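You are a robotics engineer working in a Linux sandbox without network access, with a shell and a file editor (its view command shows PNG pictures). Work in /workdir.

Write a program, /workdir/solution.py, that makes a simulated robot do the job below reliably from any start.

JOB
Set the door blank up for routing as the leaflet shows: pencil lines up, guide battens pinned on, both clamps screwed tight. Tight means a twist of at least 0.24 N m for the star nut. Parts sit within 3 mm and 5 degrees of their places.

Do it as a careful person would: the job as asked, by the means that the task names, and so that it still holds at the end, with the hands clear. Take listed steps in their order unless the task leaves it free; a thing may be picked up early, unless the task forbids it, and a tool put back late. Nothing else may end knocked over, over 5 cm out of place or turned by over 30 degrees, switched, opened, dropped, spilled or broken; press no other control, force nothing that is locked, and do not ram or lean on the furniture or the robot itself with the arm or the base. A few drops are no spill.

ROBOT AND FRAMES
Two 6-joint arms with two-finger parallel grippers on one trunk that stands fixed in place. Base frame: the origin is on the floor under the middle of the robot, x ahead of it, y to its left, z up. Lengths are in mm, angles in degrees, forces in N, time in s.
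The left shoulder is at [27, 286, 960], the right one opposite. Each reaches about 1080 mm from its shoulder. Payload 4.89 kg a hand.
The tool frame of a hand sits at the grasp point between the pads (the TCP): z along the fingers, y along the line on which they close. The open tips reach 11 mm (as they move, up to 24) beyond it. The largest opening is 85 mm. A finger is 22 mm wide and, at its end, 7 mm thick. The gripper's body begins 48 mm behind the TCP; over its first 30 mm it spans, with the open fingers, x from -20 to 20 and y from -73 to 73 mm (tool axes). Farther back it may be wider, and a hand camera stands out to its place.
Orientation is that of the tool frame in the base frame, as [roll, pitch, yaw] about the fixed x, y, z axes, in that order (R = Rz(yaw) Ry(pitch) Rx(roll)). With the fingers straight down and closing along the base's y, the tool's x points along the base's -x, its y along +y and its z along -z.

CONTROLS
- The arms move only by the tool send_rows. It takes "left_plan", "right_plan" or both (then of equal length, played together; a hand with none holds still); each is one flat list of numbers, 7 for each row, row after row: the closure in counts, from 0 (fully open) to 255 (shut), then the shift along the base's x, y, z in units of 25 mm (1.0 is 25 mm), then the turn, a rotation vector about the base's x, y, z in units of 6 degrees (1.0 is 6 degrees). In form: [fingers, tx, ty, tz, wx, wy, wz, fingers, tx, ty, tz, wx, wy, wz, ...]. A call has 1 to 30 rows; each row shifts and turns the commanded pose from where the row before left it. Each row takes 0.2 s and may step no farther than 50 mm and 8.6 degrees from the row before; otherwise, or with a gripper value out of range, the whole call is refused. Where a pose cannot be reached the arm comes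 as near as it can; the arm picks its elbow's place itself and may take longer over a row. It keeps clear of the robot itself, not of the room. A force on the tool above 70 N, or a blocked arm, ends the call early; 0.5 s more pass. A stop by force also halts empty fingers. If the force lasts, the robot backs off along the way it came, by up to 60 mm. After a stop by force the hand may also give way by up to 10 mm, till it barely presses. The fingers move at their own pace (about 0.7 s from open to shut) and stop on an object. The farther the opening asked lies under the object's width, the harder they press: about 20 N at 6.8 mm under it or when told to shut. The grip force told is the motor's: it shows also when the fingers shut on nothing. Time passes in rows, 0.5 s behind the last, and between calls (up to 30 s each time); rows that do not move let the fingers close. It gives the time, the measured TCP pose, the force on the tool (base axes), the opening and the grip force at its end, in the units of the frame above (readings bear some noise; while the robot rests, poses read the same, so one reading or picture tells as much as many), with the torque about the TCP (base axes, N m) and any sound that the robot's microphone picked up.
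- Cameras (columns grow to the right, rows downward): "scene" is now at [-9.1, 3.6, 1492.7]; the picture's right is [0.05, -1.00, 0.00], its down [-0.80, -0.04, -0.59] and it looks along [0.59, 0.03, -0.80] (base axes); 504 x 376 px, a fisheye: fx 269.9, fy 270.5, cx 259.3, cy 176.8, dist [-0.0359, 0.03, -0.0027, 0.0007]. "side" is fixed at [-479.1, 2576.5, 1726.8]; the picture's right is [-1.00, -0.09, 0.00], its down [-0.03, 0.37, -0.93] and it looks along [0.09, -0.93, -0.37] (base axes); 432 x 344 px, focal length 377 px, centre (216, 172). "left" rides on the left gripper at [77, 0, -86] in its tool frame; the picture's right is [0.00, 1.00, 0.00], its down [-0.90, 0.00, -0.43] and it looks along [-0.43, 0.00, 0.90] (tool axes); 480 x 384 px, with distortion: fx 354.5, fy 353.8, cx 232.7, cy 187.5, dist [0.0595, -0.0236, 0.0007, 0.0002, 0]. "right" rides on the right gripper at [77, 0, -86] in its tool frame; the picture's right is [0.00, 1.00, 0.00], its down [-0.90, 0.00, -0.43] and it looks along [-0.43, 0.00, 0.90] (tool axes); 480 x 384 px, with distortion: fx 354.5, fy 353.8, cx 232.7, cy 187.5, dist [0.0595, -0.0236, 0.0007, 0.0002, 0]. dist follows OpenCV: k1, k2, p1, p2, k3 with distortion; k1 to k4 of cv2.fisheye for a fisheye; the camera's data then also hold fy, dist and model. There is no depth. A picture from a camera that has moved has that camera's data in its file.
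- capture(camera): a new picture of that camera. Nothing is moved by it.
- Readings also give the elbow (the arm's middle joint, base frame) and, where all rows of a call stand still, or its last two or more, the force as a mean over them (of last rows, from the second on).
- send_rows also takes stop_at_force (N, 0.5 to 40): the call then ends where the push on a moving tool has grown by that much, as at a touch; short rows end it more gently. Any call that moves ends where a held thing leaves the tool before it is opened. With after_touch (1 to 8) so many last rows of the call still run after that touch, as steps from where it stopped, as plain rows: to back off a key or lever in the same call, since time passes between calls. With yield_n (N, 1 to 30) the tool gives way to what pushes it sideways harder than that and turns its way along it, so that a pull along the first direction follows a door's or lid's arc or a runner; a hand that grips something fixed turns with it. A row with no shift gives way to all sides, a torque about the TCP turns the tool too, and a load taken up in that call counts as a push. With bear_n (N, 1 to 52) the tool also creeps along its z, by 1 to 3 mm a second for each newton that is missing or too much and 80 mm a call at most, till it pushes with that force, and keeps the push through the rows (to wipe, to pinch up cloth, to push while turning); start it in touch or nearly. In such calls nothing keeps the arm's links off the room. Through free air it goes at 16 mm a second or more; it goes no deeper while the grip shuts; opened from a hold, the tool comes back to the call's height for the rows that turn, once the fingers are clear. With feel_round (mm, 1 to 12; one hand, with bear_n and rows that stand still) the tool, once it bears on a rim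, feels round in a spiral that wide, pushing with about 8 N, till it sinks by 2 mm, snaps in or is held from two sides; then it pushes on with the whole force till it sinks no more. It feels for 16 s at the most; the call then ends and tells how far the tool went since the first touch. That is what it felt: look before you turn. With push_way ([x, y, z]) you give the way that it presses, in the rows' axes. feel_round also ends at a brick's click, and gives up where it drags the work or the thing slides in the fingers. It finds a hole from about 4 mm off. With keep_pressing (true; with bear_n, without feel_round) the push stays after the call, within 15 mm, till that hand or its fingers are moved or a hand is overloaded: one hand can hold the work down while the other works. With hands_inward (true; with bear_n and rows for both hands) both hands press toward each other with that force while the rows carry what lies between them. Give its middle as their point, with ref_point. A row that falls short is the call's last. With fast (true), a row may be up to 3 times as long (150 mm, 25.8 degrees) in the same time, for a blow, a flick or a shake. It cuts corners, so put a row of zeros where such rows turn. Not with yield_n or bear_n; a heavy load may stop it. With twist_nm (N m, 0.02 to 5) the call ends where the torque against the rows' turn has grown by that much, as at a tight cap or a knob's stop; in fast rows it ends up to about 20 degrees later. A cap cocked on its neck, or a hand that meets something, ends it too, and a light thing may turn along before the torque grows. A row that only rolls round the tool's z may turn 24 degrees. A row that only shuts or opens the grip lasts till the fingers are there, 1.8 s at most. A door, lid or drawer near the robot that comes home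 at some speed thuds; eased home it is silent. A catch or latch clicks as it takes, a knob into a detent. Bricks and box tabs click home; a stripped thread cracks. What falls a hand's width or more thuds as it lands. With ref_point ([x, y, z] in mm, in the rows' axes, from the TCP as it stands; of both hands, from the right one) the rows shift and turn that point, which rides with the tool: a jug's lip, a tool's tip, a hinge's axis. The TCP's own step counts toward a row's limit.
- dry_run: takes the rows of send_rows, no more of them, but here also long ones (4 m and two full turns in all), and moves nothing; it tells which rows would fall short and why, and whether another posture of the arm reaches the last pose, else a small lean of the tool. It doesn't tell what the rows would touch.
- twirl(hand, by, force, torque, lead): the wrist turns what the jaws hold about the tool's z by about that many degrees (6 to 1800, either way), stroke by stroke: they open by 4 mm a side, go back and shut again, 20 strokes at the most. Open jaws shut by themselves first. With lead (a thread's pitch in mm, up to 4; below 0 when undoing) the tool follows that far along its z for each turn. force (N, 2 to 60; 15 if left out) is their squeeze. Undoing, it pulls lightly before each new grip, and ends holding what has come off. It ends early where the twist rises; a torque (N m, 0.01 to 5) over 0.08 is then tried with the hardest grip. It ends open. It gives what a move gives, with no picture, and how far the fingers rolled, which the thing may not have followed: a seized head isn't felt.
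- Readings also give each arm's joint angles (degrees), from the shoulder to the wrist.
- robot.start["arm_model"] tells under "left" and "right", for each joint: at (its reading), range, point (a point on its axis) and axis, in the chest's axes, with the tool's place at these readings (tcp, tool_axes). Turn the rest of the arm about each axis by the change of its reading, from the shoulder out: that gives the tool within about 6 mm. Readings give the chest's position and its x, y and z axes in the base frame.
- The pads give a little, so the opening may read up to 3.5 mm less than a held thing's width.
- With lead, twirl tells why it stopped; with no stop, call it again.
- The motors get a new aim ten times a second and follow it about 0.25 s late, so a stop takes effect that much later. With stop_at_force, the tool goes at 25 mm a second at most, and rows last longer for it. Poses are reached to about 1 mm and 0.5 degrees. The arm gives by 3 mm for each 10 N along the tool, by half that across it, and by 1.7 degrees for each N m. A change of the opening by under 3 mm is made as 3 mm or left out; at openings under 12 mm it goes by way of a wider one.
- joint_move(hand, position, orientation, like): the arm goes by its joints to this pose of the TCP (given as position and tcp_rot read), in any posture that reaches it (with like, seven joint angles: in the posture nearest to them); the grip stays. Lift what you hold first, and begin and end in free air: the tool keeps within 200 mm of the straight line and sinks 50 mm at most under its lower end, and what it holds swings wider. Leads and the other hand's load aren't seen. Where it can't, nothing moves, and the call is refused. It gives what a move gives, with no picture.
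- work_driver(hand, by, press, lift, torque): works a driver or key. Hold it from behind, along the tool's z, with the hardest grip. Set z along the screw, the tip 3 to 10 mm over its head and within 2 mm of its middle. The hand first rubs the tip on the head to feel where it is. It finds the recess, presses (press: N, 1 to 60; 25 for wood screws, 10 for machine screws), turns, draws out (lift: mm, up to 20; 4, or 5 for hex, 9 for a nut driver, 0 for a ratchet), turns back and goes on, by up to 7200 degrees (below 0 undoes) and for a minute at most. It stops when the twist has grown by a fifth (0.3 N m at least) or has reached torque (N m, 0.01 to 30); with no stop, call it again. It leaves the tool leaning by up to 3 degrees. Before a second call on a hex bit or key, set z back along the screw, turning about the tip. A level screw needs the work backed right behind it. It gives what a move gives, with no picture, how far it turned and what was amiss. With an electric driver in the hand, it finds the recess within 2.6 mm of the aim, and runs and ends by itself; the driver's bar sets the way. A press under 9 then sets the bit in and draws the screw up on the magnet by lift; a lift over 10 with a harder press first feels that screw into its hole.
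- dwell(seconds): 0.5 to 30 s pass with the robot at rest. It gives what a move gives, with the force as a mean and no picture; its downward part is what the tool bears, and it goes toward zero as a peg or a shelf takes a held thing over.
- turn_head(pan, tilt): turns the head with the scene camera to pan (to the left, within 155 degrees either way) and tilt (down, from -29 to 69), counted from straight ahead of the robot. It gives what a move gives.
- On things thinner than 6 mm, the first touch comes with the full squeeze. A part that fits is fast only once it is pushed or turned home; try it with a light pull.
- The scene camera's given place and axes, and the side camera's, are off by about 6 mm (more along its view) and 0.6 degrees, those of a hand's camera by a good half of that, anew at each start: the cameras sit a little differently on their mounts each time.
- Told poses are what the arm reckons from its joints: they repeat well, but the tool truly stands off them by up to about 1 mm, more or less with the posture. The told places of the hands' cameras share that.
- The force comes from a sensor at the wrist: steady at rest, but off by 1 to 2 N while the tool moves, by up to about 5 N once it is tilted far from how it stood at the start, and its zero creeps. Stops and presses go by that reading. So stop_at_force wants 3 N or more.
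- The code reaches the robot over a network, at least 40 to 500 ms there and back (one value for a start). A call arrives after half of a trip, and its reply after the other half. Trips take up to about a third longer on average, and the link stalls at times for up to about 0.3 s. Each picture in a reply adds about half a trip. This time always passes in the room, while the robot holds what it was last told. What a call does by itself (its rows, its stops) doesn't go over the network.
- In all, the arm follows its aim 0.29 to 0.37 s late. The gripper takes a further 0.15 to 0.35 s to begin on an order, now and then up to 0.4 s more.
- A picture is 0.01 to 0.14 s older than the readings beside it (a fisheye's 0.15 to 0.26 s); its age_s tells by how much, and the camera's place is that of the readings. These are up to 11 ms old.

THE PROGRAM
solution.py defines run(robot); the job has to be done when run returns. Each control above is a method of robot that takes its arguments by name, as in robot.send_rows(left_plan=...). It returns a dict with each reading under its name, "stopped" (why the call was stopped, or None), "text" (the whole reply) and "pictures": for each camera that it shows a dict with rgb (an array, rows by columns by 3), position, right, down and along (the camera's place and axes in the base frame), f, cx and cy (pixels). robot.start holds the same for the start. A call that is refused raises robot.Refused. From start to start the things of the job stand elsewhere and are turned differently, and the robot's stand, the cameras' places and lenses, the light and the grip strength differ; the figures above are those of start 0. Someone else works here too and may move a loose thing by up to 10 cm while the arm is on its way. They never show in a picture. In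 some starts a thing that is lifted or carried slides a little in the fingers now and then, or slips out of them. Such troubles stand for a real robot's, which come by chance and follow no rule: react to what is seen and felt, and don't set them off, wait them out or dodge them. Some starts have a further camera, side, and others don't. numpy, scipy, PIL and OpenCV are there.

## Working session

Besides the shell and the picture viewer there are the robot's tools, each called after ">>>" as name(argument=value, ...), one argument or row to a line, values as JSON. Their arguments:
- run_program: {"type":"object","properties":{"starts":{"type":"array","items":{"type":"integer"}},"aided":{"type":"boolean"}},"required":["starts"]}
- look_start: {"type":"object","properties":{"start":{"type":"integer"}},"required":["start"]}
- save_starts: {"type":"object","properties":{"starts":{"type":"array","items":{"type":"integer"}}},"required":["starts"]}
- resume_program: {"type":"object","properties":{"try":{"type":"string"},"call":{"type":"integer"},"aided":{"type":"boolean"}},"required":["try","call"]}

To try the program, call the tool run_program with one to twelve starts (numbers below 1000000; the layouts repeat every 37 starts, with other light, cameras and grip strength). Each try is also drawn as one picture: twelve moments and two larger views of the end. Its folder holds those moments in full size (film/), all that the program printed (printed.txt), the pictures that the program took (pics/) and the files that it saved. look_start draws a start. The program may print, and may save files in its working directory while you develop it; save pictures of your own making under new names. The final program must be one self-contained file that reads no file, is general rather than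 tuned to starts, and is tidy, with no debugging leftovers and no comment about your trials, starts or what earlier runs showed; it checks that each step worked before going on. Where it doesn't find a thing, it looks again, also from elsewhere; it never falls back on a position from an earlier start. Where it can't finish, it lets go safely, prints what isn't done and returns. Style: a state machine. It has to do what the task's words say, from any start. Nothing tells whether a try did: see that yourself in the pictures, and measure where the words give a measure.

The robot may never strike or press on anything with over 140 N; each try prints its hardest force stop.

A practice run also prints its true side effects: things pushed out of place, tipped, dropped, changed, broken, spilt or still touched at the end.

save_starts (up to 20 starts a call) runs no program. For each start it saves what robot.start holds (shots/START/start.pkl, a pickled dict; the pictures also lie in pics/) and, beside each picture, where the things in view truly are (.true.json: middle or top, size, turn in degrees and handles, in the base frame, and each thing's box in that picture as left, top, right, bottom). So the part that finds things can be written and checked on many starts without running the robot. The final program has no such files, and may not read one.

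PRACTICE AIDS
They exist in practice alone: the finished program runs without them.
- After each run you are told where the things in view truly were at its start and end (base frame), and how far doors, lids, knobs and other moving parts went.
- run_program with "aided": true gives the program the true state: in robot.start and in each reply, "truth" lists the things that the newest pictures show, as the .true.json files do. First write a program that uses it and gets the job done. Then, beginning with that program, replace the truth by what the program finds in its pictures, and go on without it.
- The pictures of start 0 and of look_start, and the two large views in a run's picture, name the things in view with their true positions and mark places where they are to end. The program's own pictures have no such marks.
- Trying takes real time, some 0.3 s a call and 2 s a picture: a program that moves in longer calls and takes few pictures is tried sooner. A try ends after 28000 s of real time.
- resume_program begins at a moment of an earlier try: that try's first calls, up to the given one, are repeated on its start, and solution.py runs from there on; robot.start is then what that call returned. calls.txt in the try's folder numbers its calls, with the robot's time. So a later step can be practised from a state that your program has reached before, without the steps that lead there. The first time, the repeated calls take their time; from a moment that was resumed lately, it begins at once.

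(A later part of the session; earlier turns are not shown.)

```bash
cd /workdir && cat src/e_bench.py src/f_find.py
```

```text
# ---------------------------------------------------------------- what is known of the bench

MAP_CORNER, MAP_SIZE = np.array([350.0, -850.0]), (1000, 1700)
MARGINS = (8, 4, 2, 1)


class Bench:
    """The table, the jig and the things on them, as far as they have been seen."""

    def __init__(self, table, wall):
        self.table, self.wall, self.front = table, wall, None
        self.jig = None
        self.things = []
        self.clutter = np.zeros(MAP_SIZE, np.float32)
        self.backdrop = np.zeros(MAP_SIZE, bool)

    def loose(self, kind=None):
        return [t for t in self.things if t.seat is None and kind in (None, t.kind)]

    def models(self, without=()):
        return [(JIG.shape, self.jig)] + [t.model for t in self.things if t not in without]

    def on_table(self, point):
        """Whether the point lies over the table, and not behind the foot of the leaflet."""
        return point[0] > self.front - 15 and point[1] > self.wall and not self.backdrop[tuple(map_cells(point))]

    def top_near(self, point, without=()):
        """The height of whatever is known to lie under the point."""
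        tops = [pose((*local[:2], high[2]))[2] for shape, pose in self.models(without) for local in [pose.local(point)]
                for low, high in shape.boxes if (low[:2] < local[:2]).all() and (local[:2] < high[:2]).all()]
        return max(tops, default=self.table)


def map_cells(points):
    return np.clip((points[..., :2] - MAP_CORNER).round().astype(int), 0, np.array(MAP_SIZE) - 1)


class Relief:
    """The bench as a map of heights in 1 mm cells, widened by each of the margins; tells what a hand would meet."""

    def __init__(self, bench, without=()):
        self.bench = bench
        heights = bench.clutter.copy()
        hulls = [pose(hull) for shape, pose in bench.models(without) for hull in shape.hulls()] if bench.jig else []
        for hull in sorted(hulls, key=lambda h: h[:, 2].max()):
            cells = cv2.convexHull(((hull[:, :2] - MAP_CORNER)[:, ::-1] * 16).round().astype(np.int32))
            cv2.fillConvexPoly(heights, cells, float(hull[:, 2].max() - bench.table), shift=4)
        heights = np.maximum(heights, bench.clutter)
        self.layers = {}
        for margin in range(1, MARGINS[0] + 1):
            heights = cv2.dilate(heights, cv2.getStructuringElement(cv2.MORPH_CROSS if margin % 2 else cv2.MORPH_RECT, (3, 3)))
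            if margin in MARGINS:
                self.layers[margin] = heights

    def gap(self, points, margin):
        """The least height of the points over whatever stands within the margin of them."""
        if points[:, 1].min() < self.bench.wall + margin + 4:
            return -np.inf
        cells = map_cells(points)
        return (points[:, 2] - self.layers[margin][cells[:, 0], cells[:, 1]]).min() - self.bench.table

    def reaches(self, hand, tool, spare=2.0):
        """Whether the arm gets there with its links clear of the wall and the bench."""
        reach, roll, joints = posture(hand, tool)
        if reach < spare or abs(roll) > ROLL_LIMIT or joints[:, 1].min() < self.bench.wall + LINK_RADIUS:
            return False
        around = np.array([(0, 0, -1), (0.7, 0, -0.7), (-0.7, 0, -0.7), (0, 0.7, -0.7), (0, -0.7, -0.7)]) * (LINK_RADIUS - 12)
        return self.gap((joints[:, None] + around).reshape(-1, 3), 4) > 5

    def room(self, tool, opening):
        """The widest margin that the hand keeps from everything round it, or 0."""
        fingers, body = (tool(points) for points in hand_skin(round(opening)))
        for margin in MARGINS:
            if self.gap(fingers, margin) > 0.4 and self.gap(body, max(margin, 2)) > 3:
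                return margin
        return 0

    def passable(self, hand, start, goal, skin):
        """Whether the hand and its load, given as points in the tool's frame, go freely from start to goal."""
        upright = norm(goal.p[:2] - start.p[:2]) < 0.5 and np.abs(goal.R - start.R).max() < 0.01
        return all(self.reaches(hand, tool, 0.0) and (upright or self.gap(tool(skin), 8) > 8)
                   for tool in sweep(hand, start, goal, 15.0))

    def route(self, hand, start, goal, opening, load=()):
        """Waypoints of a free way: straight, else over the things between, else round by the table's front."""
        skin = np.vstack([*hand_skin(round(opening)), *load])
        if self.passable(hand, start, goal, skin):
            return [goal]
        for pull in ((0, 0, 0), (0, 50, 0), (-60, 50, 0), (0, 120, 0), (-140, 120, 0)):
            for height in (35, 60, 90, 125, 170, 230):
                via = []
                for end in (start, goal):
                    top = end.raised(max(0.0, self.bench.table + height - end(skin)[:, 2].min()))
                    near = drawn_in(hand, top.moved(pull))
                    rise = next((p for p in (top, end.raised((top.p[2] - end.p[2]) / 2)) if posture(hand, p)[0] > 0), end)
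                    via.append([rise, near])
                way = [start] + via[0] + via[1][::-1] + [goal]
                way = [start] + [b for a, b in zip(way, way[1:]) if norm(b.p - a.p) > 0.01 or np.abs(b.R - a.R).max() > 1e-4]
                if all(self.passable(hand, a, b, skin) for a, b in zip(way, way[1:])):
                    return way[1:]
        return None


def drawn_in(hand, tool):
    """The pose, moved toward the shoulder as far as it takes to be within easy reach."""
    inward = unit((SHOULDERS[hand] - tool.p) * [1, 1, 0])
    for _ in range(20):
        if posture(hand, tool)[0] > 8:
            break
        tool = tool.moved(8 * inward)
    return tool


def vantages(hand, relief, target, distance, yaw=0.0, yaws=(0, 25, -25, 50, -50, 90, -90)):
    """Tool poses that show the target clear of the fingers, the most upright and least turned first."""
    options = []
    for swing, tilt, skew in itertools.product(yaws, range(-20, 41, 10), (0, 12, -12, 24, -24, 36, -36)):
        tool = hand_pose((0, 0, 0), yaw + swing, tilt, skew)
        camera = tool * MOUNT
        sight = camera.R @ unit(np.array([0, -0.12, 1.0]))
        slant = np.degrees(np.arccos(-sight[2]))
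        options.append((slant + abs(swing) / 6 + abs(skew) / 10, tool.moved(target - distance * sight - camera.p)))
    for _, tool in sorted(options, key=lambda option: option[0]):
        if relief.reaches(hand, tool, 8.0) and relief.gap(tool(np.vstack(hand_skin(85))), 8) > 15:
            yield tool


# ---------------------------------------------------------------- finding things

CELL = 2.0
ON_TABLE = (6, 6, 0.3, 0, 0, 5)


def hulls_of(models):
    return [pose(hull) for shape, pose in models for hull in shape.hulls()]


class Mosaic:
    """The views laid on a level plane in cells of 2 mm, leaving out what the fingers and known things cover."""

    def __init__(self, views, z, known=(), grow=1):
        rim = np.vstack([v.on_level([(0, 0), (v.width, 0), (0, v.height), (v.width, v.height)], z) for v in views])
        self.corner = np.maximum(rim[:, :2].min(0), (480, -800)) // CELL * CELL
        far = np.maximum(np.minimum(rim[:, :2].max(0), (1250, 800)), self.corner + 20)
        x, y = np.meshgrid(*(np.arange(a, b, CELL) for a, b in zip(self.corner, far)), indexing="ij")
        points, hulls = np.dstack([x, y, np.full_like(x, z)]), hulls_of(known)
        self.views, self.pixels, self.weights = views, [], []
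        for view in views:
            pixels = view.project(points)
            free = sample((~(view.hidden | view.silhouette(hulls, grow))).astype(np.float32), pixels) > 0.9
            self.pixels.append(pixels)
            self.weights.append((free & view.inside(pixels)) * unit(view.camera.p - points)[..., 2] ** 16)
        self.seen = sum(self.weights) > 0

    def layers(self, colour):
        return [sample(v.colours[colour].astype(np.float32), pixels) for v, pixels in zip(self.views, self.pixels)]

    def share(self, colour):
        """How much of each cell has this colour, with the most upright views counting most."""
        total = sum(w * layer for w, layer in zip(self.weights, self.layers(colour)))
        return (total / np.maximum(sum(self.weights), 1e-30)).astype(np.float32)

    def place(self, cell):
        return self.corner + CELL * np.asarray(cell, float)


def rectangles(mosaic, kind, limit):
    """Places (x, y, yaw) where a patch of the kind's size and colour stands free, the best first."""
    both = np.dstack([mosaic.share(kind.colour), mosaic.seen.astype(np.float32)])
    if both[..., 0].sum() < 0.4 * kind.size[0] * kind.size[1] / CELL ** 2:
        return []
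    length, width = (max(1, int(s / CELL) - 3) for s in kind.size[:2])
    ends, sides = (int(s / 2 / CELL) + 3 for s in kind.size[:2])
    side, found = int(np.hypot(*both.shape[:2])), []
    for yaw in np.arange(0, min(kind.period, 180), np.clip(500 / kind.size[0], 2, 15)):
        spin = turn("z", yaw)[:2, :2]
        shift = np.array(both.shape[:2]) / 2 - spin @ (side / 2, side / 2)
        turned = cv2.warpAffine(both, np.c_[spin[::-1, ::-1], shift[::-1]], (side, side), flags=cv2.WARP_INVERSE_MAP)
        filled, seen = cv2.split(cv2.blur(turned, (width, length)))
        across, along = cv2.blur(turned[..., 0], (width, 2)), cv2.blur(turned[..., 0], (2, length))
        border = (np.maximum(np.roll(across, ends, 0), np.roll(across, -ends, 0))
                  + np.maximum(np.roll(along, sides, 1), np.roll(along, -sides, 1)))
        score = (filled / np.maximum(seen, 0.55) - 0.4 * border + 0.2 * (seen - 1)).astype(np.float32)
        for _ in range(limit):
            _, best, _, (column, row) = cv2.minMaxLoc(score)
            if best < 0.45:
                break
            found.append((best, *mosaic.place(spin @ (row, column) + shift), yaw))
            score[max(0, row - ends):row + ends, max(0, column - sides):column + sides] = 0
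    kept = []
    for _, x, y, yaw in sorted(found, reverse=True):
        if not any((np.abs(flat(a, b, 0, c).local((x, y, 0))[:2]) < kind.size[:2] * 0.6).all() for a, b, c in kept):
            kept.append((x, y, yaw))
    return kept[:limit]


def nearest_views(views, point, count=3):
    """Those views that show the point best."""
    showing = [v for v in views if v.inside(v.project(point), -40)]
    return sorted(showing, key=lambda v: norm(v.project(point) - (v.width / 2, v.height * 0.4)))[:count]


def find_flat(kind, views, table, known):
    """Things of a kind that lie flat on the table (the door: on its rest), apart from the known models."""
    level = table + (REST.size[2] if kind is DOOR else 0)
    things = []
    for x, y, yaw in rectangles(Mosaic(views, level + 0.7 * kind.size[2], known), kind, kind.count + 2):
        near = nearest_views(views, np.array([x, y, level]))
        fits = [fit_pose(kind.shape, flat(x, y, level, yaw + swing), near, ON_TABLE, known, 7.0)
                for swing in ((0, 15, 30, 45) if kind is NUT else (0,))]
        pose, support = max(fits, key=lambda fit: fit[1])
        if support > 0.55:
            things.append((support, Thing(kind, pose)))
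    return [thing for _, thing in sorted(things, key=lambda item: -item[0])]


def lying_pin(head, yaw, bench):
    """The pose of a pin with its head's middle here and its shank level, or propped on what lies under it."""
    away = -turn("z", yaw)[:, 0]
    props = [np.degrees(np.arctan2(bench.top_near(head + d * away) + 3 - head[2], d)) for d in (12, 16, 20, 24, 28, 31)]
    return Pose(head, turn("z", yaw) @ turn("y", 90 + np.clip(max(props), 0, 50))) * Pose((0, 0, -7))


def find_pins(views, bench, without=()):
    """Pins that lie on the table or on the jig: a small blue patch with a shank on one side."""
    pins, known = [], bench.models(without)
    levels = [bench.table] + [bench.jig.p[2] + z for z in (0, 18, 30, 46)]
    for view in views:
        blue = view.colours["blue"] & ~view.hidden & ~view.silhouette(hulls_of(m for m in known if m[0] in BLUE_SHAPES), 2)
        _, _, stats, centres = cv2.connectedComponentsWithStats(blue.astype(np.uint8))
        for area, centre in zip(stats[1:, cv2.CC_STAT_AREA], centres[1:]):
            heads = [view.on_level(centre, level + 7)[0] for level in levels]
            scale = view.K[0, 0] / norm(heads[0] - view.camera.p)
            if (not 70 < area / scale ** 2 < 480 or not bench.on_table(heads[0])
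                    or any(norm(view.project(pose((0, 0, 7))) - centre) < 9 * scale for pose, _ in pins)):
                continue
            heads = [h for h in heads if abs(h[2] - 7 - bench.top_near(h, without)) < 3] or heads[:1]
            fits = [fit for head in heads for fit in pin_fits(head, views, bench, known)]
            best = max(fits, key=lambda fit: fit[1], default=(0, 0))
            if best[1] > 0.45:
                pins.append(best)
    return [Thing(PIN, pose) for pose, _ in sorted(pins, key=lambda fit: -fit[1])]


def pin_fits(head, views, bench, known):
    """Fits of a pin with its head at this point, for the directions in which a shank stands out most."""
    near = [v for v in nearest_views(views, head) if v.shows(v.project(head))]
    yaws = np.arange(0, 360, 6)
    poses = [flat(*head, yaw) * Pose((-7, 0, 0), PIN.lying.R) for yaw in yaws]
    lines = np.array([[(0, y, z) for z in range(-21, -2, 2)] for y in (-5.5, 0, 5.5)], float)
    contrast = np.zeros(len(poses))
    for view in near:
        pixels = view.project(np.array([pose(lines) for pose in poses]))
        left, middle, right = np.moveaxis(sample(view.tone, pixels), 1, 0)
        contrast += (np.minimum(norm(middle - left), norm(middle - right)).clip(0, 0.5) * view.shows(pixels).all(1)).mean(1)
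    peaks = [i for i in np.argsort(-contrast) if contrast[i] >= max(contrast[i - 1], contrast[(i + 1) % len(poses)], 1e-6)]
    return [fit_pose(PIN.shape, lying_pin(head, yaws[i], bench), near, (3, 3, 0.3, 0, 0, 8), known, 4.5, flat(*head))
            for i in peaks[:3] if contrast[i] > max(0.7 * contrast.max(), 0.07 * len(near))]


BLUE_SHAPES = (PIN.shape, BAR.shape)


def find_jig(views, table):
    """The jig's pose, from its board's size and its edges; None where no view shows it."""
    fits = [fit_pose(JIG.shape, flat(x, y, table + BOARD, wrap(yaw, 180)), views, (10, 10, 10, 0, 0, 3), reach=14.0)
            for x, y, yaw in rectangles(Mosaic(views, table + BOARD), JIG, 3)]
    pose, support = max(fits, key=lambda fit: fit[1], default=(None, 0))
    return pose if support > 0.25 else None


def calibrate(views, jig):
    """The camera's true mount on the hand and the jig's pose, from views of the jig and of the hand's own pads."""
    spread = (2.5, 2.5, 2.5, 0.4, 0.4, 0.4, 6, 6, 6, 0, 0, 2)
    x = np.zeros(12)
    for width, widths in passes(10.0) + passes(3.0):
        for view in views:
            view.remount(MOUNT.nudged(x))
        on_jig = [t for t in (Trace(v, JIG.shape, jig.nudged(x[6:]), reach=width) for v in views) if t.count]
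        on_pads = [Trace(v, finger_shape(v.opening), v.tool, reach=1.5 * width, masked=False) for v in views[-2:]]

        def shifts(values):
            mount, pose = MOUNT.nudged(values), jig.nudged(values[6:])
            return ([t.shift(pose, t.view.tool * mount) for t in on_jig]
                    + [t.shift(t.view.tool, t.view.tool * mount) for t in on_pads])

        x, matched = settle_edges(on_jig + on_pads, shifts, x, spread, widths)
    for view in views:
        view.remount(MOUNT.nudged(x))
    return MOUNT.nudged(x), jig.nudged(x[6:]), float(matched.mean())


def table_edge(views, table, axis):
    """The least x (axis 0) or y (axis 1) at which the views show table."""
    mosaic = Mosaic(views, table)
    counts = cv2.erode((mosaic.share("table") > 0.5).astype(np.uint8), np.ones((5, 5), np.uint8)).sum(1 - axis)
    wide = np.flatnonzero(counts * CELL > 80)
    return mosaic.corner[axis] + CELL * (wide[0] - 2) if len(wide) else None


def map_clutter(views, bench):
    """Heights for whatever else stands on the table: small things count as low, a wide board as leaning back."""
    mosaic = Mosaic(views, bench.table, bench.models(), grow=4)
    bare = np.any([(layer < 0.5) & (w > 0) for layer, w in zip(mosaic.layers("any"), mosaic.weights)], 0)
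    other = (mosaic.seen & ~bare).astype(np.uint8)
    first = np.maximum((np.array([bench.front + 8, bench.wall + 24]) - mosaic.corner) // CELL, 0).astype(int)
    other[:first[0]] = other[:, :first[1]] = 0
    other = cv2.morphologyEx(other, cv2.MORPH_OPEN, np.ones((5, 5), np.uint8))
    count, labels, stats, _ = cv2.connectedComponentsWithStats(other)
    heights = np.zeros(other.shape + (2,), np.float32)
    for label in range(1, count):
        patch = labels == label
        if stats[label, cv2.CC_STAT_WIDTH] * CELL > 250:
            heights[patch, 1] = 1
        else:
            heights[patch, 0] = 85 if patch.sum() * CELL ** 2 > 5000 else 25
    to_map = np.c_[np.eye(2) * CELL, (mosaic.corner - MAP_CORNER)[::-1]]
    heights, board = cv2.split(cv2.warpAffine(heights, to_map, MAP_SIZE[::-1], flags=cv2.INTER_NEAREST))
    bench.backdrop = np.maximum.accumulate(board, 0) > 0
    bench.clutter = np.maximum(heights, np.minimum(2.4 * np.cumsum(bench.backdrop, 0), 280)).astype(np.float32)


def find_things(views, bench, kinds):
    """Adds to the bench's things those of these kinds that the views show besides the known ones."""
    for kind in kinds:
        missing = kind.count - sum(t.kind is kind for t in bench.things)
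        if missing > 0 and kind is PIN:
            bench.things += find_pins(views, bench)[:missing]
        elif missing > 0:
            bench.things += find_flat(kind, views, bench.table, bench.models())[:missing]


FLAT_KINDS = (DOOR, STRIP, LONG, SHORT, BLOCK, BAR, NUT)


def colour_share(thing, views, others):
    """How much of the thing's top the views show, and how much of that has its colour."""
    length, width, height = thing.kind.size
    if thing.kind is PIN:
        points = thing.pose(box_skin((-2, 2), (-2, 2), (4, 10), 2.0))
    else:
        points = thing.pose(box_skin((5 - length / 2, length / 2 - 5), (7 - width / 2, width / 2 - 7), (height - 1,) * 2, 5.0))
    seen, coloured = np.zeros(len(points), bool), np.zeros(len(points), bool)
    for view in views:
        pixels = view.project(points)
        shown = view.shows(pixels)
        for shape, pose in others:
            shown &= ~shape.hides(pose, points, view.camera.p)
        seen |= shown
        coloured |= shown & (sample(view.colours[thing.kind.colour].astype(np.float32), pixels) > 0.5)
    return seen.mean(), coloured.sum() / max(1, seen.sum())


def refit(thing, views, bench):
    """Brings a loose thing's pose up to date; tells whether it still lies about there."""
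    others = bench.models([thing])
    if thing.kind is PIN:
        poses = [pin.pose for pin in find_pins(views, bench, [thing]) if norm(pin.pose.p - thing.pose.p) < 15]
    else:
        pose, support = fit_pose(thing.kind.shape, thing.pose, views, ON_TABLE, others, 7.0)
        poses = [pose] if support > 0.5 and colour_share(Thing(thing.kind, pose), views, others)[1] > 0.6 else []
    thing.pose = min(poses, key=lambda pose: norm(pose.p - thing.pose.p), default=thing.pose)
    return bool(poses)


def refresh(views, bench, wanted=None):
    """Follows the loose things in view; returns those that have gone from their places."""
    gone = []
    for thing in bench.loose():
        seen, coloured = colour_share(thing, views, bench.models([thing]))
        if (seen > 0.6 or thing is wanted) and not refit(thing, views, bench) and (coloured < 0.85 or thing is wanted):
            gone.append(thing)
    bench.things = [t for t in bench.things if t not in gone]
    find_things(views, bench, FLAT_KINDS + (PIN,))
    return gone


def fit_in_hand(kind, view, known, others=()):
    """The pose of a held thing and how well it matches: about as known, or slid and turned between the pads."""
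    y, z = view.tool.R[:, 1], known.R[:, 2]
    if kind is PIN:
        middle, firm, free = known((0, 0, 7)), (0.2, 0.4, 1.0, 3.0, 0.5, 0), (1.5, 0.4, 2.0, 3.0, 6.0, 0)
        slides = itertools.product((0,), (0,), range(-4, 9, 2), (-3, 0, 3), range(-48, 49, 6), (0,))
    else:
        middle, firm, free = view.tool((0, 0, 16)), (2.0, 0.4, 1.0, 0.6, 1.0, 0.7), (3.0, 0.4, 2.0, 0.6, 3.0, 0.7)
        slides = itertools.product(range(-8, 9, 2), (0,), (-9, -5, -1, 3), (0,), range(-18, 19, 4), (0,))
    x = unit(cross(y, z))
    pivot = Pose(middle, np.c_[x, cross(z, x), z])
    moved = lambda change: (pivot.nudged(change) * pivot.inv() * known, pivot.nudged(change))
    stays = [moved((0, 0, 0, swing, 0, 0)) for swing in ((0, -3, 3) if kind is PIN else (0,))]
    best = max((fit_pose(kind.shape, pose, [view], firm, others, 5.0, at) for pose, at in stays), key=lambda fit: fit[1])
    if best[1] < 0.9:
        starts = sorted(map(moved, slides), key=lambda start: -Trace(view, kind.shape, start[0], others, 1.5).clearness)
        slid = max((fit_pose(kind.shape, pose, [view], free, others, 4.0, at) for pose, at in starts[:6]), key=lambda fit: fit[1])
        if slid[1] > best[1] + (0.12 if kind is PIN else 0.06):
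            return slid
    return best
```

```bash
cd /workdir && cat src/g_plan.py
```

```text
# ---------------------------------------------------------------- choosing grips

HOVER = 42.0
ROOM_COST = {8: 0.0, 4: 0.3, 2: 1.5, 1: 4.0, 0: np.inf}

# The way into a seat, as (shift toward the jig's middle, height) of the part; the last is where it is let go.
WAYS_IN = {STRIP: ((2.5, 48), (2.5, 14), (0, 14), (0, 0)),
           DOOR: ((0, 29), (0, 0)),
           LONG: ((2.5, 17), (2.5, 0.5), (-1.4, 0.5)),
           SHORT: ((-2.0, 14), (-2.0, 6), (0.5, 6), (0.5, 0)),
           PIN: ((0, 31), (0, 11)),
           BAR: ((0, 34), (0, 0)),
           NUT: ((0, 22), (0, 12))}


class Grip:
    """A way to hold a thing, given by the point between the fingertips as the thing lies; some suit its seat too."""

    def __init__(self, kind, x, y, low, angles, width, cost, seats, slack=((18, 0), (11, 0.3), (6, 1.5))):
        yaw, tilt, skew = angles
        self.slack = ((8, 0.3),) if skew else slack
        rise = 11 * abs(np.sin(np.radians(tilt))) + (width / 2 + 11.5) * abs(np.sin(np.radians(skew)))
        tool = hand_pose((x, y, low + rise), yaw, tilt, skew)
        self.pose = kind.lying.inv() * tool.moved(-tip_reach(width) * tool.R[:, 2])
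        self.width, self.seats = width, seats
        self.cost = cost + abs(skew) * 0.4


@lru_cache(maxsize=None)
def grips(kind):
    """All grips for a kind, the best first."""
    length, width, _ = kind.size
    tilts = [(tilt, (tilt / 18) ** 2) for tilt in (0, 8, 15, 22, 30, 38, 45, -8, -15, -22, -30, -40)]
    if kind is DOOR:
        found = [Grip(kind, 0, 0, 2.0, (90, tilt, skew), 28, cost, True, ((14.5, 0),))
                 for tilt, cost in tilts if abs(tilt) < 25 for skew in (0,)]
    elif kind is NUT:
        found = [Grip(kind, 0, 0, max(2.0, 7 - abs(tilt) / 5), (0, tilt, 0), 32.5, cost, tilt == 0) for tilt, cost in tilts]
    elif kind is PIN:
        found = [Grip(kind, 7 - 11 * np.cos(np.radians(tilt)), 0, 0.3, (0, tilt, 0), 14, abs(tilt + 45) / 10, True)
                 for tilt in (-45, -38, -52)]
        found += [Grip(kind, x, 0, 1.5, (yaw, tilt, 0), 14, cost + abs(x - 7) / 5, False)
                  for x in (7, 12, 2, 16, -2) for yaw in (0, 180) for tilt, cost in tilts if abs(tilt) < 25]
        found += [Grip(kind, -6, y, 1.5, (yaw, tilt, 0), 40, cost + 2.5 + abs(y) / 4, False)
                  for y in (0, 4, -4, 7, -7) for yaw in (90, -90) for tilt, cost in tilts if abs(tilt) < 25]
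    else:
        least = {STRIP: 0, LONG: 38, SHORT: 5, BAR: 0}[kind]
        offsets = np.arange(least % 12 - (length / 2 + 2) // 12 * 12, length / 2 + 3, 12)
        found = [Grip(kind, -offset, 0, 1.8, (0, tilt, skew), width, cost + (abs(offset) / (length / 4)) ** 2,
                      skew == 0 and -25 < tilt < 35 and least - 1 < offset < least + 38 and offset < length / 2 - 12)
                 for offset in offsets if abs(offset) < length / 2 + 3 for tilt, cost in tilts for skew in (0, 7, -7, 13, -13)]
    return sorted(found, key=lambda grip: grip.cost)


def variants(kind, pose, standing=False):
    """The poses that look the same."""
    turns = (0, 20, -20, 40, -40, 60, -60) if standing and kind is PIN else range(0, 360, kind.period)
    return [pose * flat(0, 0, 0, yaw) for yaw in turns]


def hold_cost(relief, hand, tool, grip, hover=HOVER):
    """How tight the tool pose is for the open hand (infinite if it won't do), and the best opening for it."""
    if not (relief.reaches(hand, tool) and relief.reaches(hand, tool.raised(hover))):
        return np.inf, None
    strain = max(0.0, 12 - posture(hand, tool)[0]) / 12 + (abs(posture(hand, tool)[1]) / 200) ** 2
    return min((strain + cost + ROOM_COST[relief.room(tool, grip.width + slack)], grip.width + slack)
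               for slack, cost in grip.slack)


class Move:
    """One thing taken by one hand to its seat or, with no seat, to a free place on the table."""

    def __init__(self, cost, hand, thing, source, grip, opening, target=None, seat=None, release=None):
        self.cost, self.hand, self.thing, self.grip, self.opening = cost, hand, thing, grip, opening
        self.twist = thing.pose.inv() * source
        self.target, self.seat, self.release = target, seat, release

    @property
    def tool(self):
        return self.thing.pose * self.twist * self.grip.pose


def seating_move(relief, thing, seat, bound=np.inf):
    """The best way to take the thing straight to its seat; the target is given in the jig's frame."""
    kind, best = thing.kind, None
    top, low = WAYS_IN[kind][0][1], WAYS_IN[kind][-1][1]
    for grip, hand in itertools.product((g for g in grips(kind) if g.seats), HANDS):
        if grip.cost >= bound:
            break
        ends = [(*hold_cost(relief, hand, (relief.bench.jig * target).raised(low) * grip.pose, grip, top - low + 10), target)
                for target in variants(kind, seat, standing=True)]
        end_cost, release, target = min(ends, key=lambda end: end[0])
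        for source in variants(kind, thing.pose) if np.isfinite(end_cost) else ():
            cost, opening = hold_cost(relief, hand, source * grip.pose, grip)
            if grip.cost + end_cost + cost < bound:
                bound = grip.cost + end_cost + cost
                best = Move(bound, hand, thing, source, grip, opening, target, seat, release)
    return best


def free_places(relief, kind):
    """Poses on the open table before the jig with room round the thing, those near the middle first."""
    bench = relief.bench
    skin = box_skin(*zip(kind.skin.min(0) - 12, kind.skin.max(0) + 12), 12.0)
    middle = (bench.front + bench.jig.p[0] - JIG.size[0] / 2) / 2
    spots = itertools.product((0, 20, -20), range(-360, 361, 40), range(0, 360 if kind is PIN else 180, 45))
    for dx, dy, yaw in sorted(spots, key=lambda s: abs(s[0]) * 3 + abs(s[1]) + 30 * (s[2] % 90 > 0)):
        pose = flat(middle + dx, bench.jig.p[1] + dy, bench.table, yaw) * kind.lying
        footprint = pose(skin) * [1, 1, 0] + UP * (bench.table + 1)
        if footprint[:, 0].min() > bench.front + 10 and relief.gap(footprint, 8) > 0:
            yield pose


def staging_move(relief, thing, seat):
    """A way to lay the thing down where it can be taken to its seat from."""
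    kind, picks, bound = thing.kind, [], np.inf
    for grip in grips(kind):
        if grip.cost > bound + 1:
            break
        for hand, source in itertools.product(HANDS, variants(kind, thing.pose)):
            cost, opening = hold_cost(relief, hand, source * grip.pose, grip)
            if np.isfinite(cost):
                picks.append(Move(grip.cost + cost, hand, thing, source, grip, opening))
                bound = min(bound, grip.cost + cost)
    best, tried = None, 0
    for place in free_places(relief, kind) if picks else ():
        options = [(pick.cost + hold_cost(relief, pick.hand, target * pick.grip.pose, pick.grip)[0], i, target)
                   for i, pick in enumerate(sorted(picks, key=lambda p: p.cost)[:4]) for target in variants(kind, place)]
        cost, i, target = min(options, key=lambda option: option[0])
        onward = np.isfinite(cost) and seating_move(relief, Thing(kind, place), seat)
        if onward and (best is None or cost + onward.cost < best[0] - 0.1):
            best = cost + onward.cost, sorted(picks, key=lambda p: p.cost)[i], target
        tried += bool(onward)
        if tried >= 5:
            break
    if best is None:
        return None
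    cost, move, move.target = best
    move.cost, move.release = cost + 2, move.opening
    return move


def best_move(bench, things, seat):
    """The best move toward filling the seat with one of these things."""
    reliefs = [(Relief(bench, [thing]), thing) for thing in things]
    moves = [move for move in (seating_move(*pair, seat) for pair in reliefs) if move]
    if min((move.cost for move in moves), default=np.inf) > 6:
        moves += [move for move in (staging_move(*pair, seat) for pair in reliefs) if move]
    return min(moves, key=lambda move: move.cost, default=None)
```

```bash
cd /workdir && cat src/h_job.py src/x_exp.py
```

```text
# ---------------------------------------------------------------- the job

USUAL_TABLE_HEIGHT = 740.0
PARKED = {"left": hand_pose((480, 420, 1120)), "right": hand_pose((500, -300, 1120))}
SURVEY = {"right": ((700, -440), (930, -440), (930, -150), (700, -150)),
          "left": ((700, 440), (930, 440), (930, 150), (700, 150))}
CAUGHT = {STRIP: 6.0, DOOR: 8.0, LONG: 7.0, SHORT: 4.5, PIN: 8.0, BAR: 5.0, NUT: 8.0}
OFFSET = [(0, 0)]


class Stuck(Exception):
    """The job cannot go on."""


class Job:
    """A state machine: each state is a method that returns the next one."""

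    def __init__(self, robot):
        self.robot = robot
        self.arms = {hand: Arm(robot, hand) for hand in HANDS}
        self.arm = None
        fore = posture("right", self.arms["right"].pose)[2][:, 1].min()
        self.bench = Bench(USUAL_TABLE_HEIGHT, fore - LINK_RADIUS - 1)
        self.jigs = {}
        self.move = self.held = None
        self.setbacks = 0

    def run(self):
        state = self.find_wall
        while state:
            note(state.__name__)
            state = state()

    # -------- moving and looking

    def use(self, hand):
        """Makes this the working arm, after parking the other."""
        for other in self.arms.values():
            if other.hand != hand and norm(other.pose.p - PARKED[other.hand].p) > 20:
                self.arm = other
                self.travel(PARKED[other.hand])
        self.arm = self.arms[hand]
        if hand in self.jigs:
            self.bench.jig = self.jigs[hand]

    def travel(self, goal, opening=None):
        """Takes the working hand, with what it holds, to the goal by a free way; tells whether there was one."""
        arm, carrying = self.arm, self.held is not None
        relief = Relief(self.bench, [self.move.thing] if carrying else ())
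        load = [self.held(self.move.thing.kind.skin)] if carrying else ()
        way = relief.route(arm.hand, arm.pose, goal, max(arm.opening, opening or 0), load)
        if way is None:
            note("no way", arm.pose, goal)
            return False
        arm.asked = opening or arm.asked
        if not arm.go(*way, step=32.0 if carrying else 48.0):
            raise Stuck("the %s arm was stopped on its way: %s" % (arm.hand, arm.reply["stopped"]))
        return True

    def withdraw(self):
        """Raises the empty hand until it could open wide."""
        arm, relief = self.arm, Relief(self.bench)
        way = [arm.pose]
        while len(way) < 8 and (len(way) < 3 or relief.gap(way[-1](np.vstack(hand_skin(85))), 8) < 12):
            way.append(way[-1].raised(20))
        arm.go(way[2], drawn_in(arm.hand, way[-1]))

    def look_at(self, target, distance, **choice):
        """A view of the target by the working hand, or None where it finds no place to look from."""
        for tool in itertools.islice(vantages(self.arm.hand, Relief(self.bench), np.array(target, float), distance, **choice), 6):
            if self.travel(tool, 85.0):
                return self.arm.look()
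        return None

    def scan(self, hand):
        self.use(hand)
        views = [self.look_at((x, y, self.bench.table), 400.0) for x, y in SURVEY[hand]]
        return [view for view in views if view]

    def setback(self, what):
        note("SETBACK", what)
        self.setbacks += 1
        if self.setbacks > 25:
            raise Stuck(what)

    # -------- getting to know the bench

    def find_wall(self):
        """The table's right edge tells how far the right arm may go."""
        self.use("right")
        view = self.look_at((780, -520, self.bench.table), 480.0)
        edge = view and table_edge([view], self.bench.table, 1)
        if edge:
            self.bench.wall = min(self.bench.wall, edge - 10)
        return self.survey

    def survey(self):
        bench = self.bench
        views = self.scan("right") + self.scan("left")
        jig = find_jig(views, bench.table)
        if jig is None:
            raise Stuck("the jig was not found")
        bench.jig = jig
        for hand, side in (("left", 1), ("right", -1)):
            self.use(hand)
            middle = jig((-20, side * 50, 15))
            close = [self.look_at(middle, 300.0, yaw=side * yaw, yaws=(0, 10, -10)) for yaw in (70, 0, -75)]
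            own = [v for v in views + close if v and v.hand == hand]
            self.arm.mount, self.jigs[hand], support = calibrate(own, jig)
            note(hand, self.arm.mount.p - MOUNT.p, self.jigs[hand], support)
            if support < 0.7:
                raise Stuck("the jig's edges don't match in the %s hand's pictures" % hand)
        bench.jig = self.jigs["right"]
        bench.table = np.mean([jig.p[2] for jig in self.jigs.values()]) - BOARD
        bench.wall, bench.front = table_edge(views, bench.table, 1) - 15, table_edge(views, bench.table, 0)
        self.take_stock(views)
        return self.choose

    def take_stock(self, views):
        find_things(views, self.bench, FLAT_KINDS)
        map_clutter(views, self.bench)
        find_things(views, self.bench, (PIN,))
        map_clutter(views, self.bench)
        note(self.bench.table, self.bench.wall, self.bench.front, len(self.bench.things))

    def search(self):
        """Looks over the whole table again for a thing that is missing."""
        self.setback("a %s is missing" % self.next_seat()[0].name)
        views = self.scan("right") + self.scan("left")
        refresh(views, self.bench)
        self.take_stock(views)
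        return self.choose

    # -------- one part after the other

    def next_seat(self):
        filled = [thing.seat for thing in self.bench.things]
        return next(((kind, seat) for kind in ORDER for seat in kind.seats if seat not in filled), (None, None))

    def choose(self):
        kind, seat = self.next_seat()
        if kind is None:
            return self.finish
        if not self.bench.loose(kind):
            return self.search
        self.move = best_move(self.bench, self.bench.loose(kind), seat)
        if self.move is None:
            raise Stuck("no grip was found for the " + kind.name)
        note(self.move.hand, self.move.thing, stance(self.move.tool), "cost %.1f" % self.move.cost, self.move.seat)
        return self.approach

    def approach(self):
        """Looks at the thing from above, and once more from just over the grip, as it may have been moved."""
        move, bench = self.move, self.bench
        thing, seat = move.thing, self.next_seat()[1]
        self.use(move.hand)
        distance = 170.0 + 0.55 * thing.kind.size[0]
        wide = self.look_at(thing.pose.p, distance, yaw=stance(move.tool)[0] * 0.6)
        if wide and thing in refresh([wide], bench, thing):
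            self.setback("the %s was not where it had been seen" % thing.kind.name)
            return self.choose
        move = self.move = best_move(bench, [thing], seat)
        if move is None or move.hand != self.arm.hand:
            self.setback("the grip had to be chosen anew")
            return self.choose
        if not self.travel(move.tool.raised(HOVER), move.opening):
            raise Stuck("no way to the " + thing.kind.name)
        before = move.tool
        if not refit(thing, [self.arm.look()], bench) or norm(move.tool.p - before.p) > 3:
            self.setback("the %s has moved" % thing.kind.name)
            self.withdraw()
            return self.choose
        note(thing, move.tool.p - before.p, stance(move.tool), move.opening)
        return self.grasp

    def holding(self):
        return abs(self.arm.opening - self.move.grip.width) < 3.5

    def grasp(self):
        move, arm = self.move, self.arm
        arm.go(move.tool.raised(24))
        if arm.go(move.tool, step=8.0, stop_at_force=5.0) or arm.pose.p[2] < move.tool.p[2] + 1.0:
            self.held = arm.pose.inv() * move.tool * move.grip.pose.inv()
            note("at", off(arm.pose, move.tool))
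            arm.grip(max(0.0, move.grip.width - 10))
            note("width", arm.opening, arm.force)
            if self.holding():
                self.held = Pose(self.held.p * [1, 0, 1] + [0, move.grip.pose.inv().p[1], 0], move.grip.pose.inv().R)
                arm.go(arm.pose.raised(HOVER - 12), step=12.0)
                if move.thing.kind is DOOR and not self.bench.loose(REST):
                    self.bench.things.append(Thing(REST, move.thing.pose.at_height(self.bench.table)))
                return self.carry
        self.setback("the grip on the %s missed" % move.thing.kind.name)
        return self.let_go

    def let_go(self):
        self.held = None
        self.arm.grip(self.move.opening)
        self.withdraw()
        return self.choose

    def lost(self):
        self.setback("the %s slipped out" % self.move.thing.kind.name)
        self.bench.things.remove(self.move.thing)
        return self.let_go

    def feel_load(self, view):
        """Measures how the thing sits between the pads; tells whether it was recognised."""
        thing, known = self.move.thing, view.tool * self.held
        pose, support = fit_in_hand(thing.kind, view, known, self.bench.models([thing]))
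        note("in hand", off(pose, known), "%.2f" % support)
        if support > 0.55:
            self.held = view.tool.inv() * pose
        return support > 0.55

    def over_seat(self, inward, height, offset=(0, 0)):
        """The tool's pose that has the held part at a point of its way into the seat."""
        move = self.move
        toward = -np.sign(move.seat.p) * ((0, 1, 0) if move.thing.kind is SHORT else (1, 0, 0))
        return self.bench.jig * move.target.moved(inward * toward + (*offset, height)) * self.held.inv()

    def carry(self):
        move = self.move
        if not self.holding():
            return self.lost
        if move.seat is None:
            return self.lay_down
        if move.thing.kind is not PIN:
            self.feel_load(self.arm.look())
        inward, height = WAYS_IN[move.thing.kind][0]
        if not self.travel(self.over_seat(inward, height + 4)):
            raise Stuck("no way to the seat of the " + move.thing.kind.name)
        if not self.holding():
            return self.lost
        return self.insert if move.thing.kind is PIN else self.seat

    def lay_down(self):
        move, arm = self.move, self.arm
        goal = move.target * move.grip.pose
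        if not self.travel(goal.raised(20)):
            raise Stuck("no way to lay the %s down" % move.thing.kind.name)
        if not self.holding():
            return self.lost
        arm.go(goal.raised(0.3), step=6.0, stop_at_force=4.0)
        move.thing.pose = move.target
        return self.let_go

    def feel_about(self, middle, radius):
        """Bears lightly on a part that has caught and circles round the middle, so that it drops in."""
        z, rows = self.arm.pose.p[2], []
        for i in range(24):
            size, angle = radius * min(1.0, (i + 2) / 14, (23 - i) / 3), i * np.pi / 3.5
            swing = turn("z", 0.3 * size * np.sin(1.7 * angle))
            rows.append(Pose((*(middle.p[:2] + size * np.array([np.cos(angle), np.sin(angle)])), z), swing @ middle.R))
        self.arm.send(rows, bear_n=5.0, push_way=[0.0, 0.0, -1.0])

    def lower(self, inward, height):
        """Takes the held part to the next point of its way in; tells whether it got there."""
        arm, goal = self.arm, self.over_seat(inward, height, OFFSET[0])
        if arm.pose.p[2] < goal.p[2] + 1.5:
            return arm.go(goal, step=3.0)
        for radius in (1.2, 2.2, None):
            went = arm.go(goal, step=2.0, stop_at_force=4.5)
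            note("   ", height, went, off(arm.pose, goal), arm.force)
            if arm.pose.p[2] < goal.p[2] + 1.2:
                return True
            if radius is None or not self.holding() or self.move.thing.kind is NUT:
                return False
            self.feel_about(goal, radius)
            note("felt", arm.reply["stopped"], off(arm.pose, goal), arm.force)

    def sight_seat(self):
        """Measures the held part and the jig afresh from where the hand hovers."""
        move, arm, bench = self.move, self.arm, self.bench
        view = arm.look()
        self.feel_load(view)
        others = bench.models([move.thing])[1:] + [(move.thing.kind.shape, view.tool * self.held)]
        jig, support = fit_pose(JIG.shape, self.jigs[arm.hand], [view], (0.4, 0.4, 0.3, 0, 0, 0.1), others, 4.0)
        note("jig", off(jig, self.jigs[arm.hand]), "%.2f" % support)
        bench.jig = jig if support > 0.6 else self.jigs[arm.hand]

    def shortfall(self):
        """How high the held part's highest end stands over the place where it is to be let go."""
        move, view = self.move, self.arm.look()
        self.feel_load(view)
        place, skin = (self.bench.jig * move.target).raised(WAYS_IN[move.thing.kind][-1][1]), move.thing.kind.skin
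        miss = place.local(view.tool(self.held(skin))) - skin
        note("miss", miss.min(0), miss.max(0))
        return miss[:, 2].max()

    def seat(self):
        kind, arm = self.move.thing.kind, self.arm
        (inward, height), *way = WAYS_IN[kind]
        for _ in range(3):
            self.sight_seat()
            arm.go(self.over_seat(inward, height - 2, OFFSET[0]), step=6.0)
            if all(self.lower(*point) for point in way) and kind is SHORT:
                self.feel_about(self.over_seat(0.3, 0), 1.1)
            if not self.holding():
                return self.lost
            if self.shortfall() < CAUGHT[kind]:
                return self.release
            self.setback("the %s caught on its way in" % kind.name)
            arm.go(self.over_seat(0, height + 2), step=12.0)
        raise Stuck("the %s would not go into its seat" % kind.name)

    def insert(self):
        """Tries the pin's tip in its hole, then a little nearer and farther as the camera sees it."""
        arm = self.arm
        ahead = self.bench.jig.R.T @ unit(arm.pose.R[:, 2] * [1, 1, 0])
        for shift in (0, -2.5, 2.5, -5, 5, -7.5, 7.5):
            self.sight_seat()
            if not self.holding():
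                return self.lost
            point = lambda height: self.over_seat(0, height, shift * ahead[:2])
            arm.go(point(28), step=4.0)
            went = arm.go(point(21), step=1.0, stop_at_force=3.5) and arm.go(point(11), step=2.0, stop_at_force=6.0)
            note(shift, went, off(arm.pose, point(11)), arm.force)
            if self.shortfall() < CAUGHT[PIN]:
                return self.release
            arm.go(point(33), step=8.0)
        raise Stuck("the pin would not go into its hole")

    def release(self):
        move, arm = self.move, self.arm
        move.thing.pose, move.thing.seat = self.bench.jig * move.target, move.seat
        self.held = None
        if move.thing.kind is NUT:
            return self.screw
        arm.grip(move.release)
        if move.thing.kind is PIN:
            return self.push_home
        self.withdraw()
        return self.check

    def push_home(self):
        move, arm = self.move, self.arm
        arm.go(arm.pose.raised(22), step=10.0)
        arm.look()
        arm.grip(0.0)
        turned = Pose((0, 0, 0), arm.pose.R)
        corner = turned((11, 0, tip_reach(0)))
        top = move.thing.pose((0, 0, 14))
        arm.go(turned.moved(top - corner + 18 * UP))
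        went = arm.go(turned.moved(top - corner - 4 * UP), step=2.0, stop_at_force=10.0)
        note("pushed", went, arm.pose((11, 0, tip_reach(0))) - top, arm.force)
        self.withdraw()
        return self.check

    def screw(self):
        arm = self.arm
        for _ in range(4):
            arm.reply = self.robot.twirl(hand=arm.hand, by=1800, force=15, torque=0.35, lead=1.25)
            note(arm.reply["text"])
            if "twist" in arm.reply["text"]:
                break
        arm.asked = arm.opening
        self.withdraw()
        return self.check

    def check(self):
        thing, bench = self.move.thing, self.bench
        view = self.look_at(thing.pose.p, 190.0 + 0.5 * thing.kind.size[0], yaw=stance(self.arm.pose)[0] * 0.5)
        jig, _ = fit_pose(JIG.shape, self.jigs[self.arm.hand], [view], (0.6, 0.6, 0.4, 0, 0, 0.1), bench.models()[1:], 4.0)
        pose, support = fit_pose(thing.kind.shape, jig * self.move.target, [view], (2, 2, 2, 1, 1, 1), bench.models([thing]))
        note("CHECK", thing.kind.name, off(pose, jig * self.move.target), "%.2f" % support)
        return self.choose

    def finish(self):
        self.use("left")
        self.use("right")
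        return None


def run(robot):
    job = Job(robot)
    try:
        job.run()
    except Stuck as why:
        print("Not done:", why)


import pickle,time,traceback
SHOTS=[]; CALLS=[0]; LOG=[]
np.set_printoptions(precision=2,suppress=True,linewidth=170)
def _dev_look(self,tag=''):
    r=self.robot.capture(camera=self.hand); p=dict(r['pictures'][self.hand]); v=View(p,self)
    p.update(tag=tag or STATE[0],cam=self.hand,tcp=(self.pose.p,self.pose.R),opening=self.opening,truth=r.get('truth'),mount=(self.mount.p,self.mount.R),job=snapshot(JOB[0])); del p['rgb']
    SHOTS.append(p); v.index=len(SHOTS)-1; v.truth=r.get('truth'); note('#%d'%v.index)
    return v
Arm.look=_dev_look
STATE=['']; JOB=[None]; SNAPS={}
KINDS={k.name:k for k in ORDER+(BLOCK,REST)}
pk=lambda p: None if p is None else (p.p,p.R)
def snapshot(j):
    b=j.bench
    return dict(table=b.table,wall=b.wall,front=b.front,jig=pk(b.jig),jigs={h:pk(p) for h,p in j.jigs.items()},mounts={h:pk(a.mount) for h,a in j.arms.items()},held=pk(j.held),
      things=[(t.kind.name,pk(t.pose),None if t.seat is None else t.kind.seats.index(t.seat)) for t in b.things],kind=j.move and j.move.thing.kind.name)
def restore(j,d,maps):
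    b=j.bench; b.table,b.wall,b.front,b.jig=d['table'],d['wall'],d['front'],Pose(*d['jig']); j.jigs={h:Pose(*p) for h,p in d['jigs'].items()}
    for h,a in j.arms.items(): a.mount=Pose(*d['mounts'][h])
    b.things=[]
    for n,p,s in d['things']:
        t=Thing(KINDS[n],Pose(*p)); t.seat=None if s is None else t.kind.seats[s]; b.things.append(t)
    b.clutter,b.backdrop=maps[0].astype(np.float32),maps[1]
def note(*a):
    if len(a)==1 and hasattr(Job,str(a[0])):
        STATE[0]=a[0]
        if a[0]=='choose': SNAPS[CALLS[0]]=snapshot(JOB[0])
        LOG.append('\n[%s@%d]'%(a[0],CALLS[0]) if a[0]=='choose' else '[%s]'%a[0]); return
    LOG.append(' '.join('%.2f'%x if isinstance(x,float) else str(x) for x in a)+';')
def off(a,b): return '%s%s'%((a.p-b.p).round(1),to_rotvec(a.R@b.R.T).round(2))
class Counted:
    def __init__(s,r): s._r=r
    def __getattr__(s,n):
        f=getattr(s._r,n)
        if n in('start','Refused'): return f
        def g(**k): CALLS[0]+=1; return f(**k)
        return g
_init=Job.__init__
def _dev_init(self,robot): _init(self,robot); JOB[0]=self
Job.__init__=_dev_init
RESUME=[None]
_jrun=Job.run
def _dev_run(self):
    if RESUME[0] is None: return _jrun(self)
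    import zlib,base64
    call,d,maps=pickle.loads(zlib.decompress(base64.b85decode(RESUME[0]))); restore(self,d,maps); CALLS[0]=call
    r=self.robot.dwell(seconds=0.5)
    for a in self.arms.values(): a.reply=r; a.asked=a.opening
    self.arm=max(self.arms.values(),key=lambda a:norm(a.pose.p-PARKED[a.hand].p))
    state=self.choose
    while state:
        note(state.__name__); state=state()
Job.run=_dev_run
_run=run
def run(robot):
    t0=time.time()
    try: _run(Counted(robot))
    except Exception: print(traceback.format_exc()[-900:])
    finally:
        b=JOB[0].bench; import zlib
        pickle.dump(SHOTS,open('shots.pkl','wb')); open('snaps.pkl','wb').write(zlib.compress(pickle.dumps((SNAPS,(b.clutter.astype(np.int16),b.backdrop)))))
        import re
        text=re.sub(r'\[ +','[',re.sub(r' +',' ',' '.join(LOG))); open('log.txt','w').write(text)
        print('seated',sum(t.seat is not None for t in b.things),'calls',CALLS[0],'real %.0f'%(time.time()-t0),[l[8:] for l in LOG if l.startswith('SETBACK')][:8])
```

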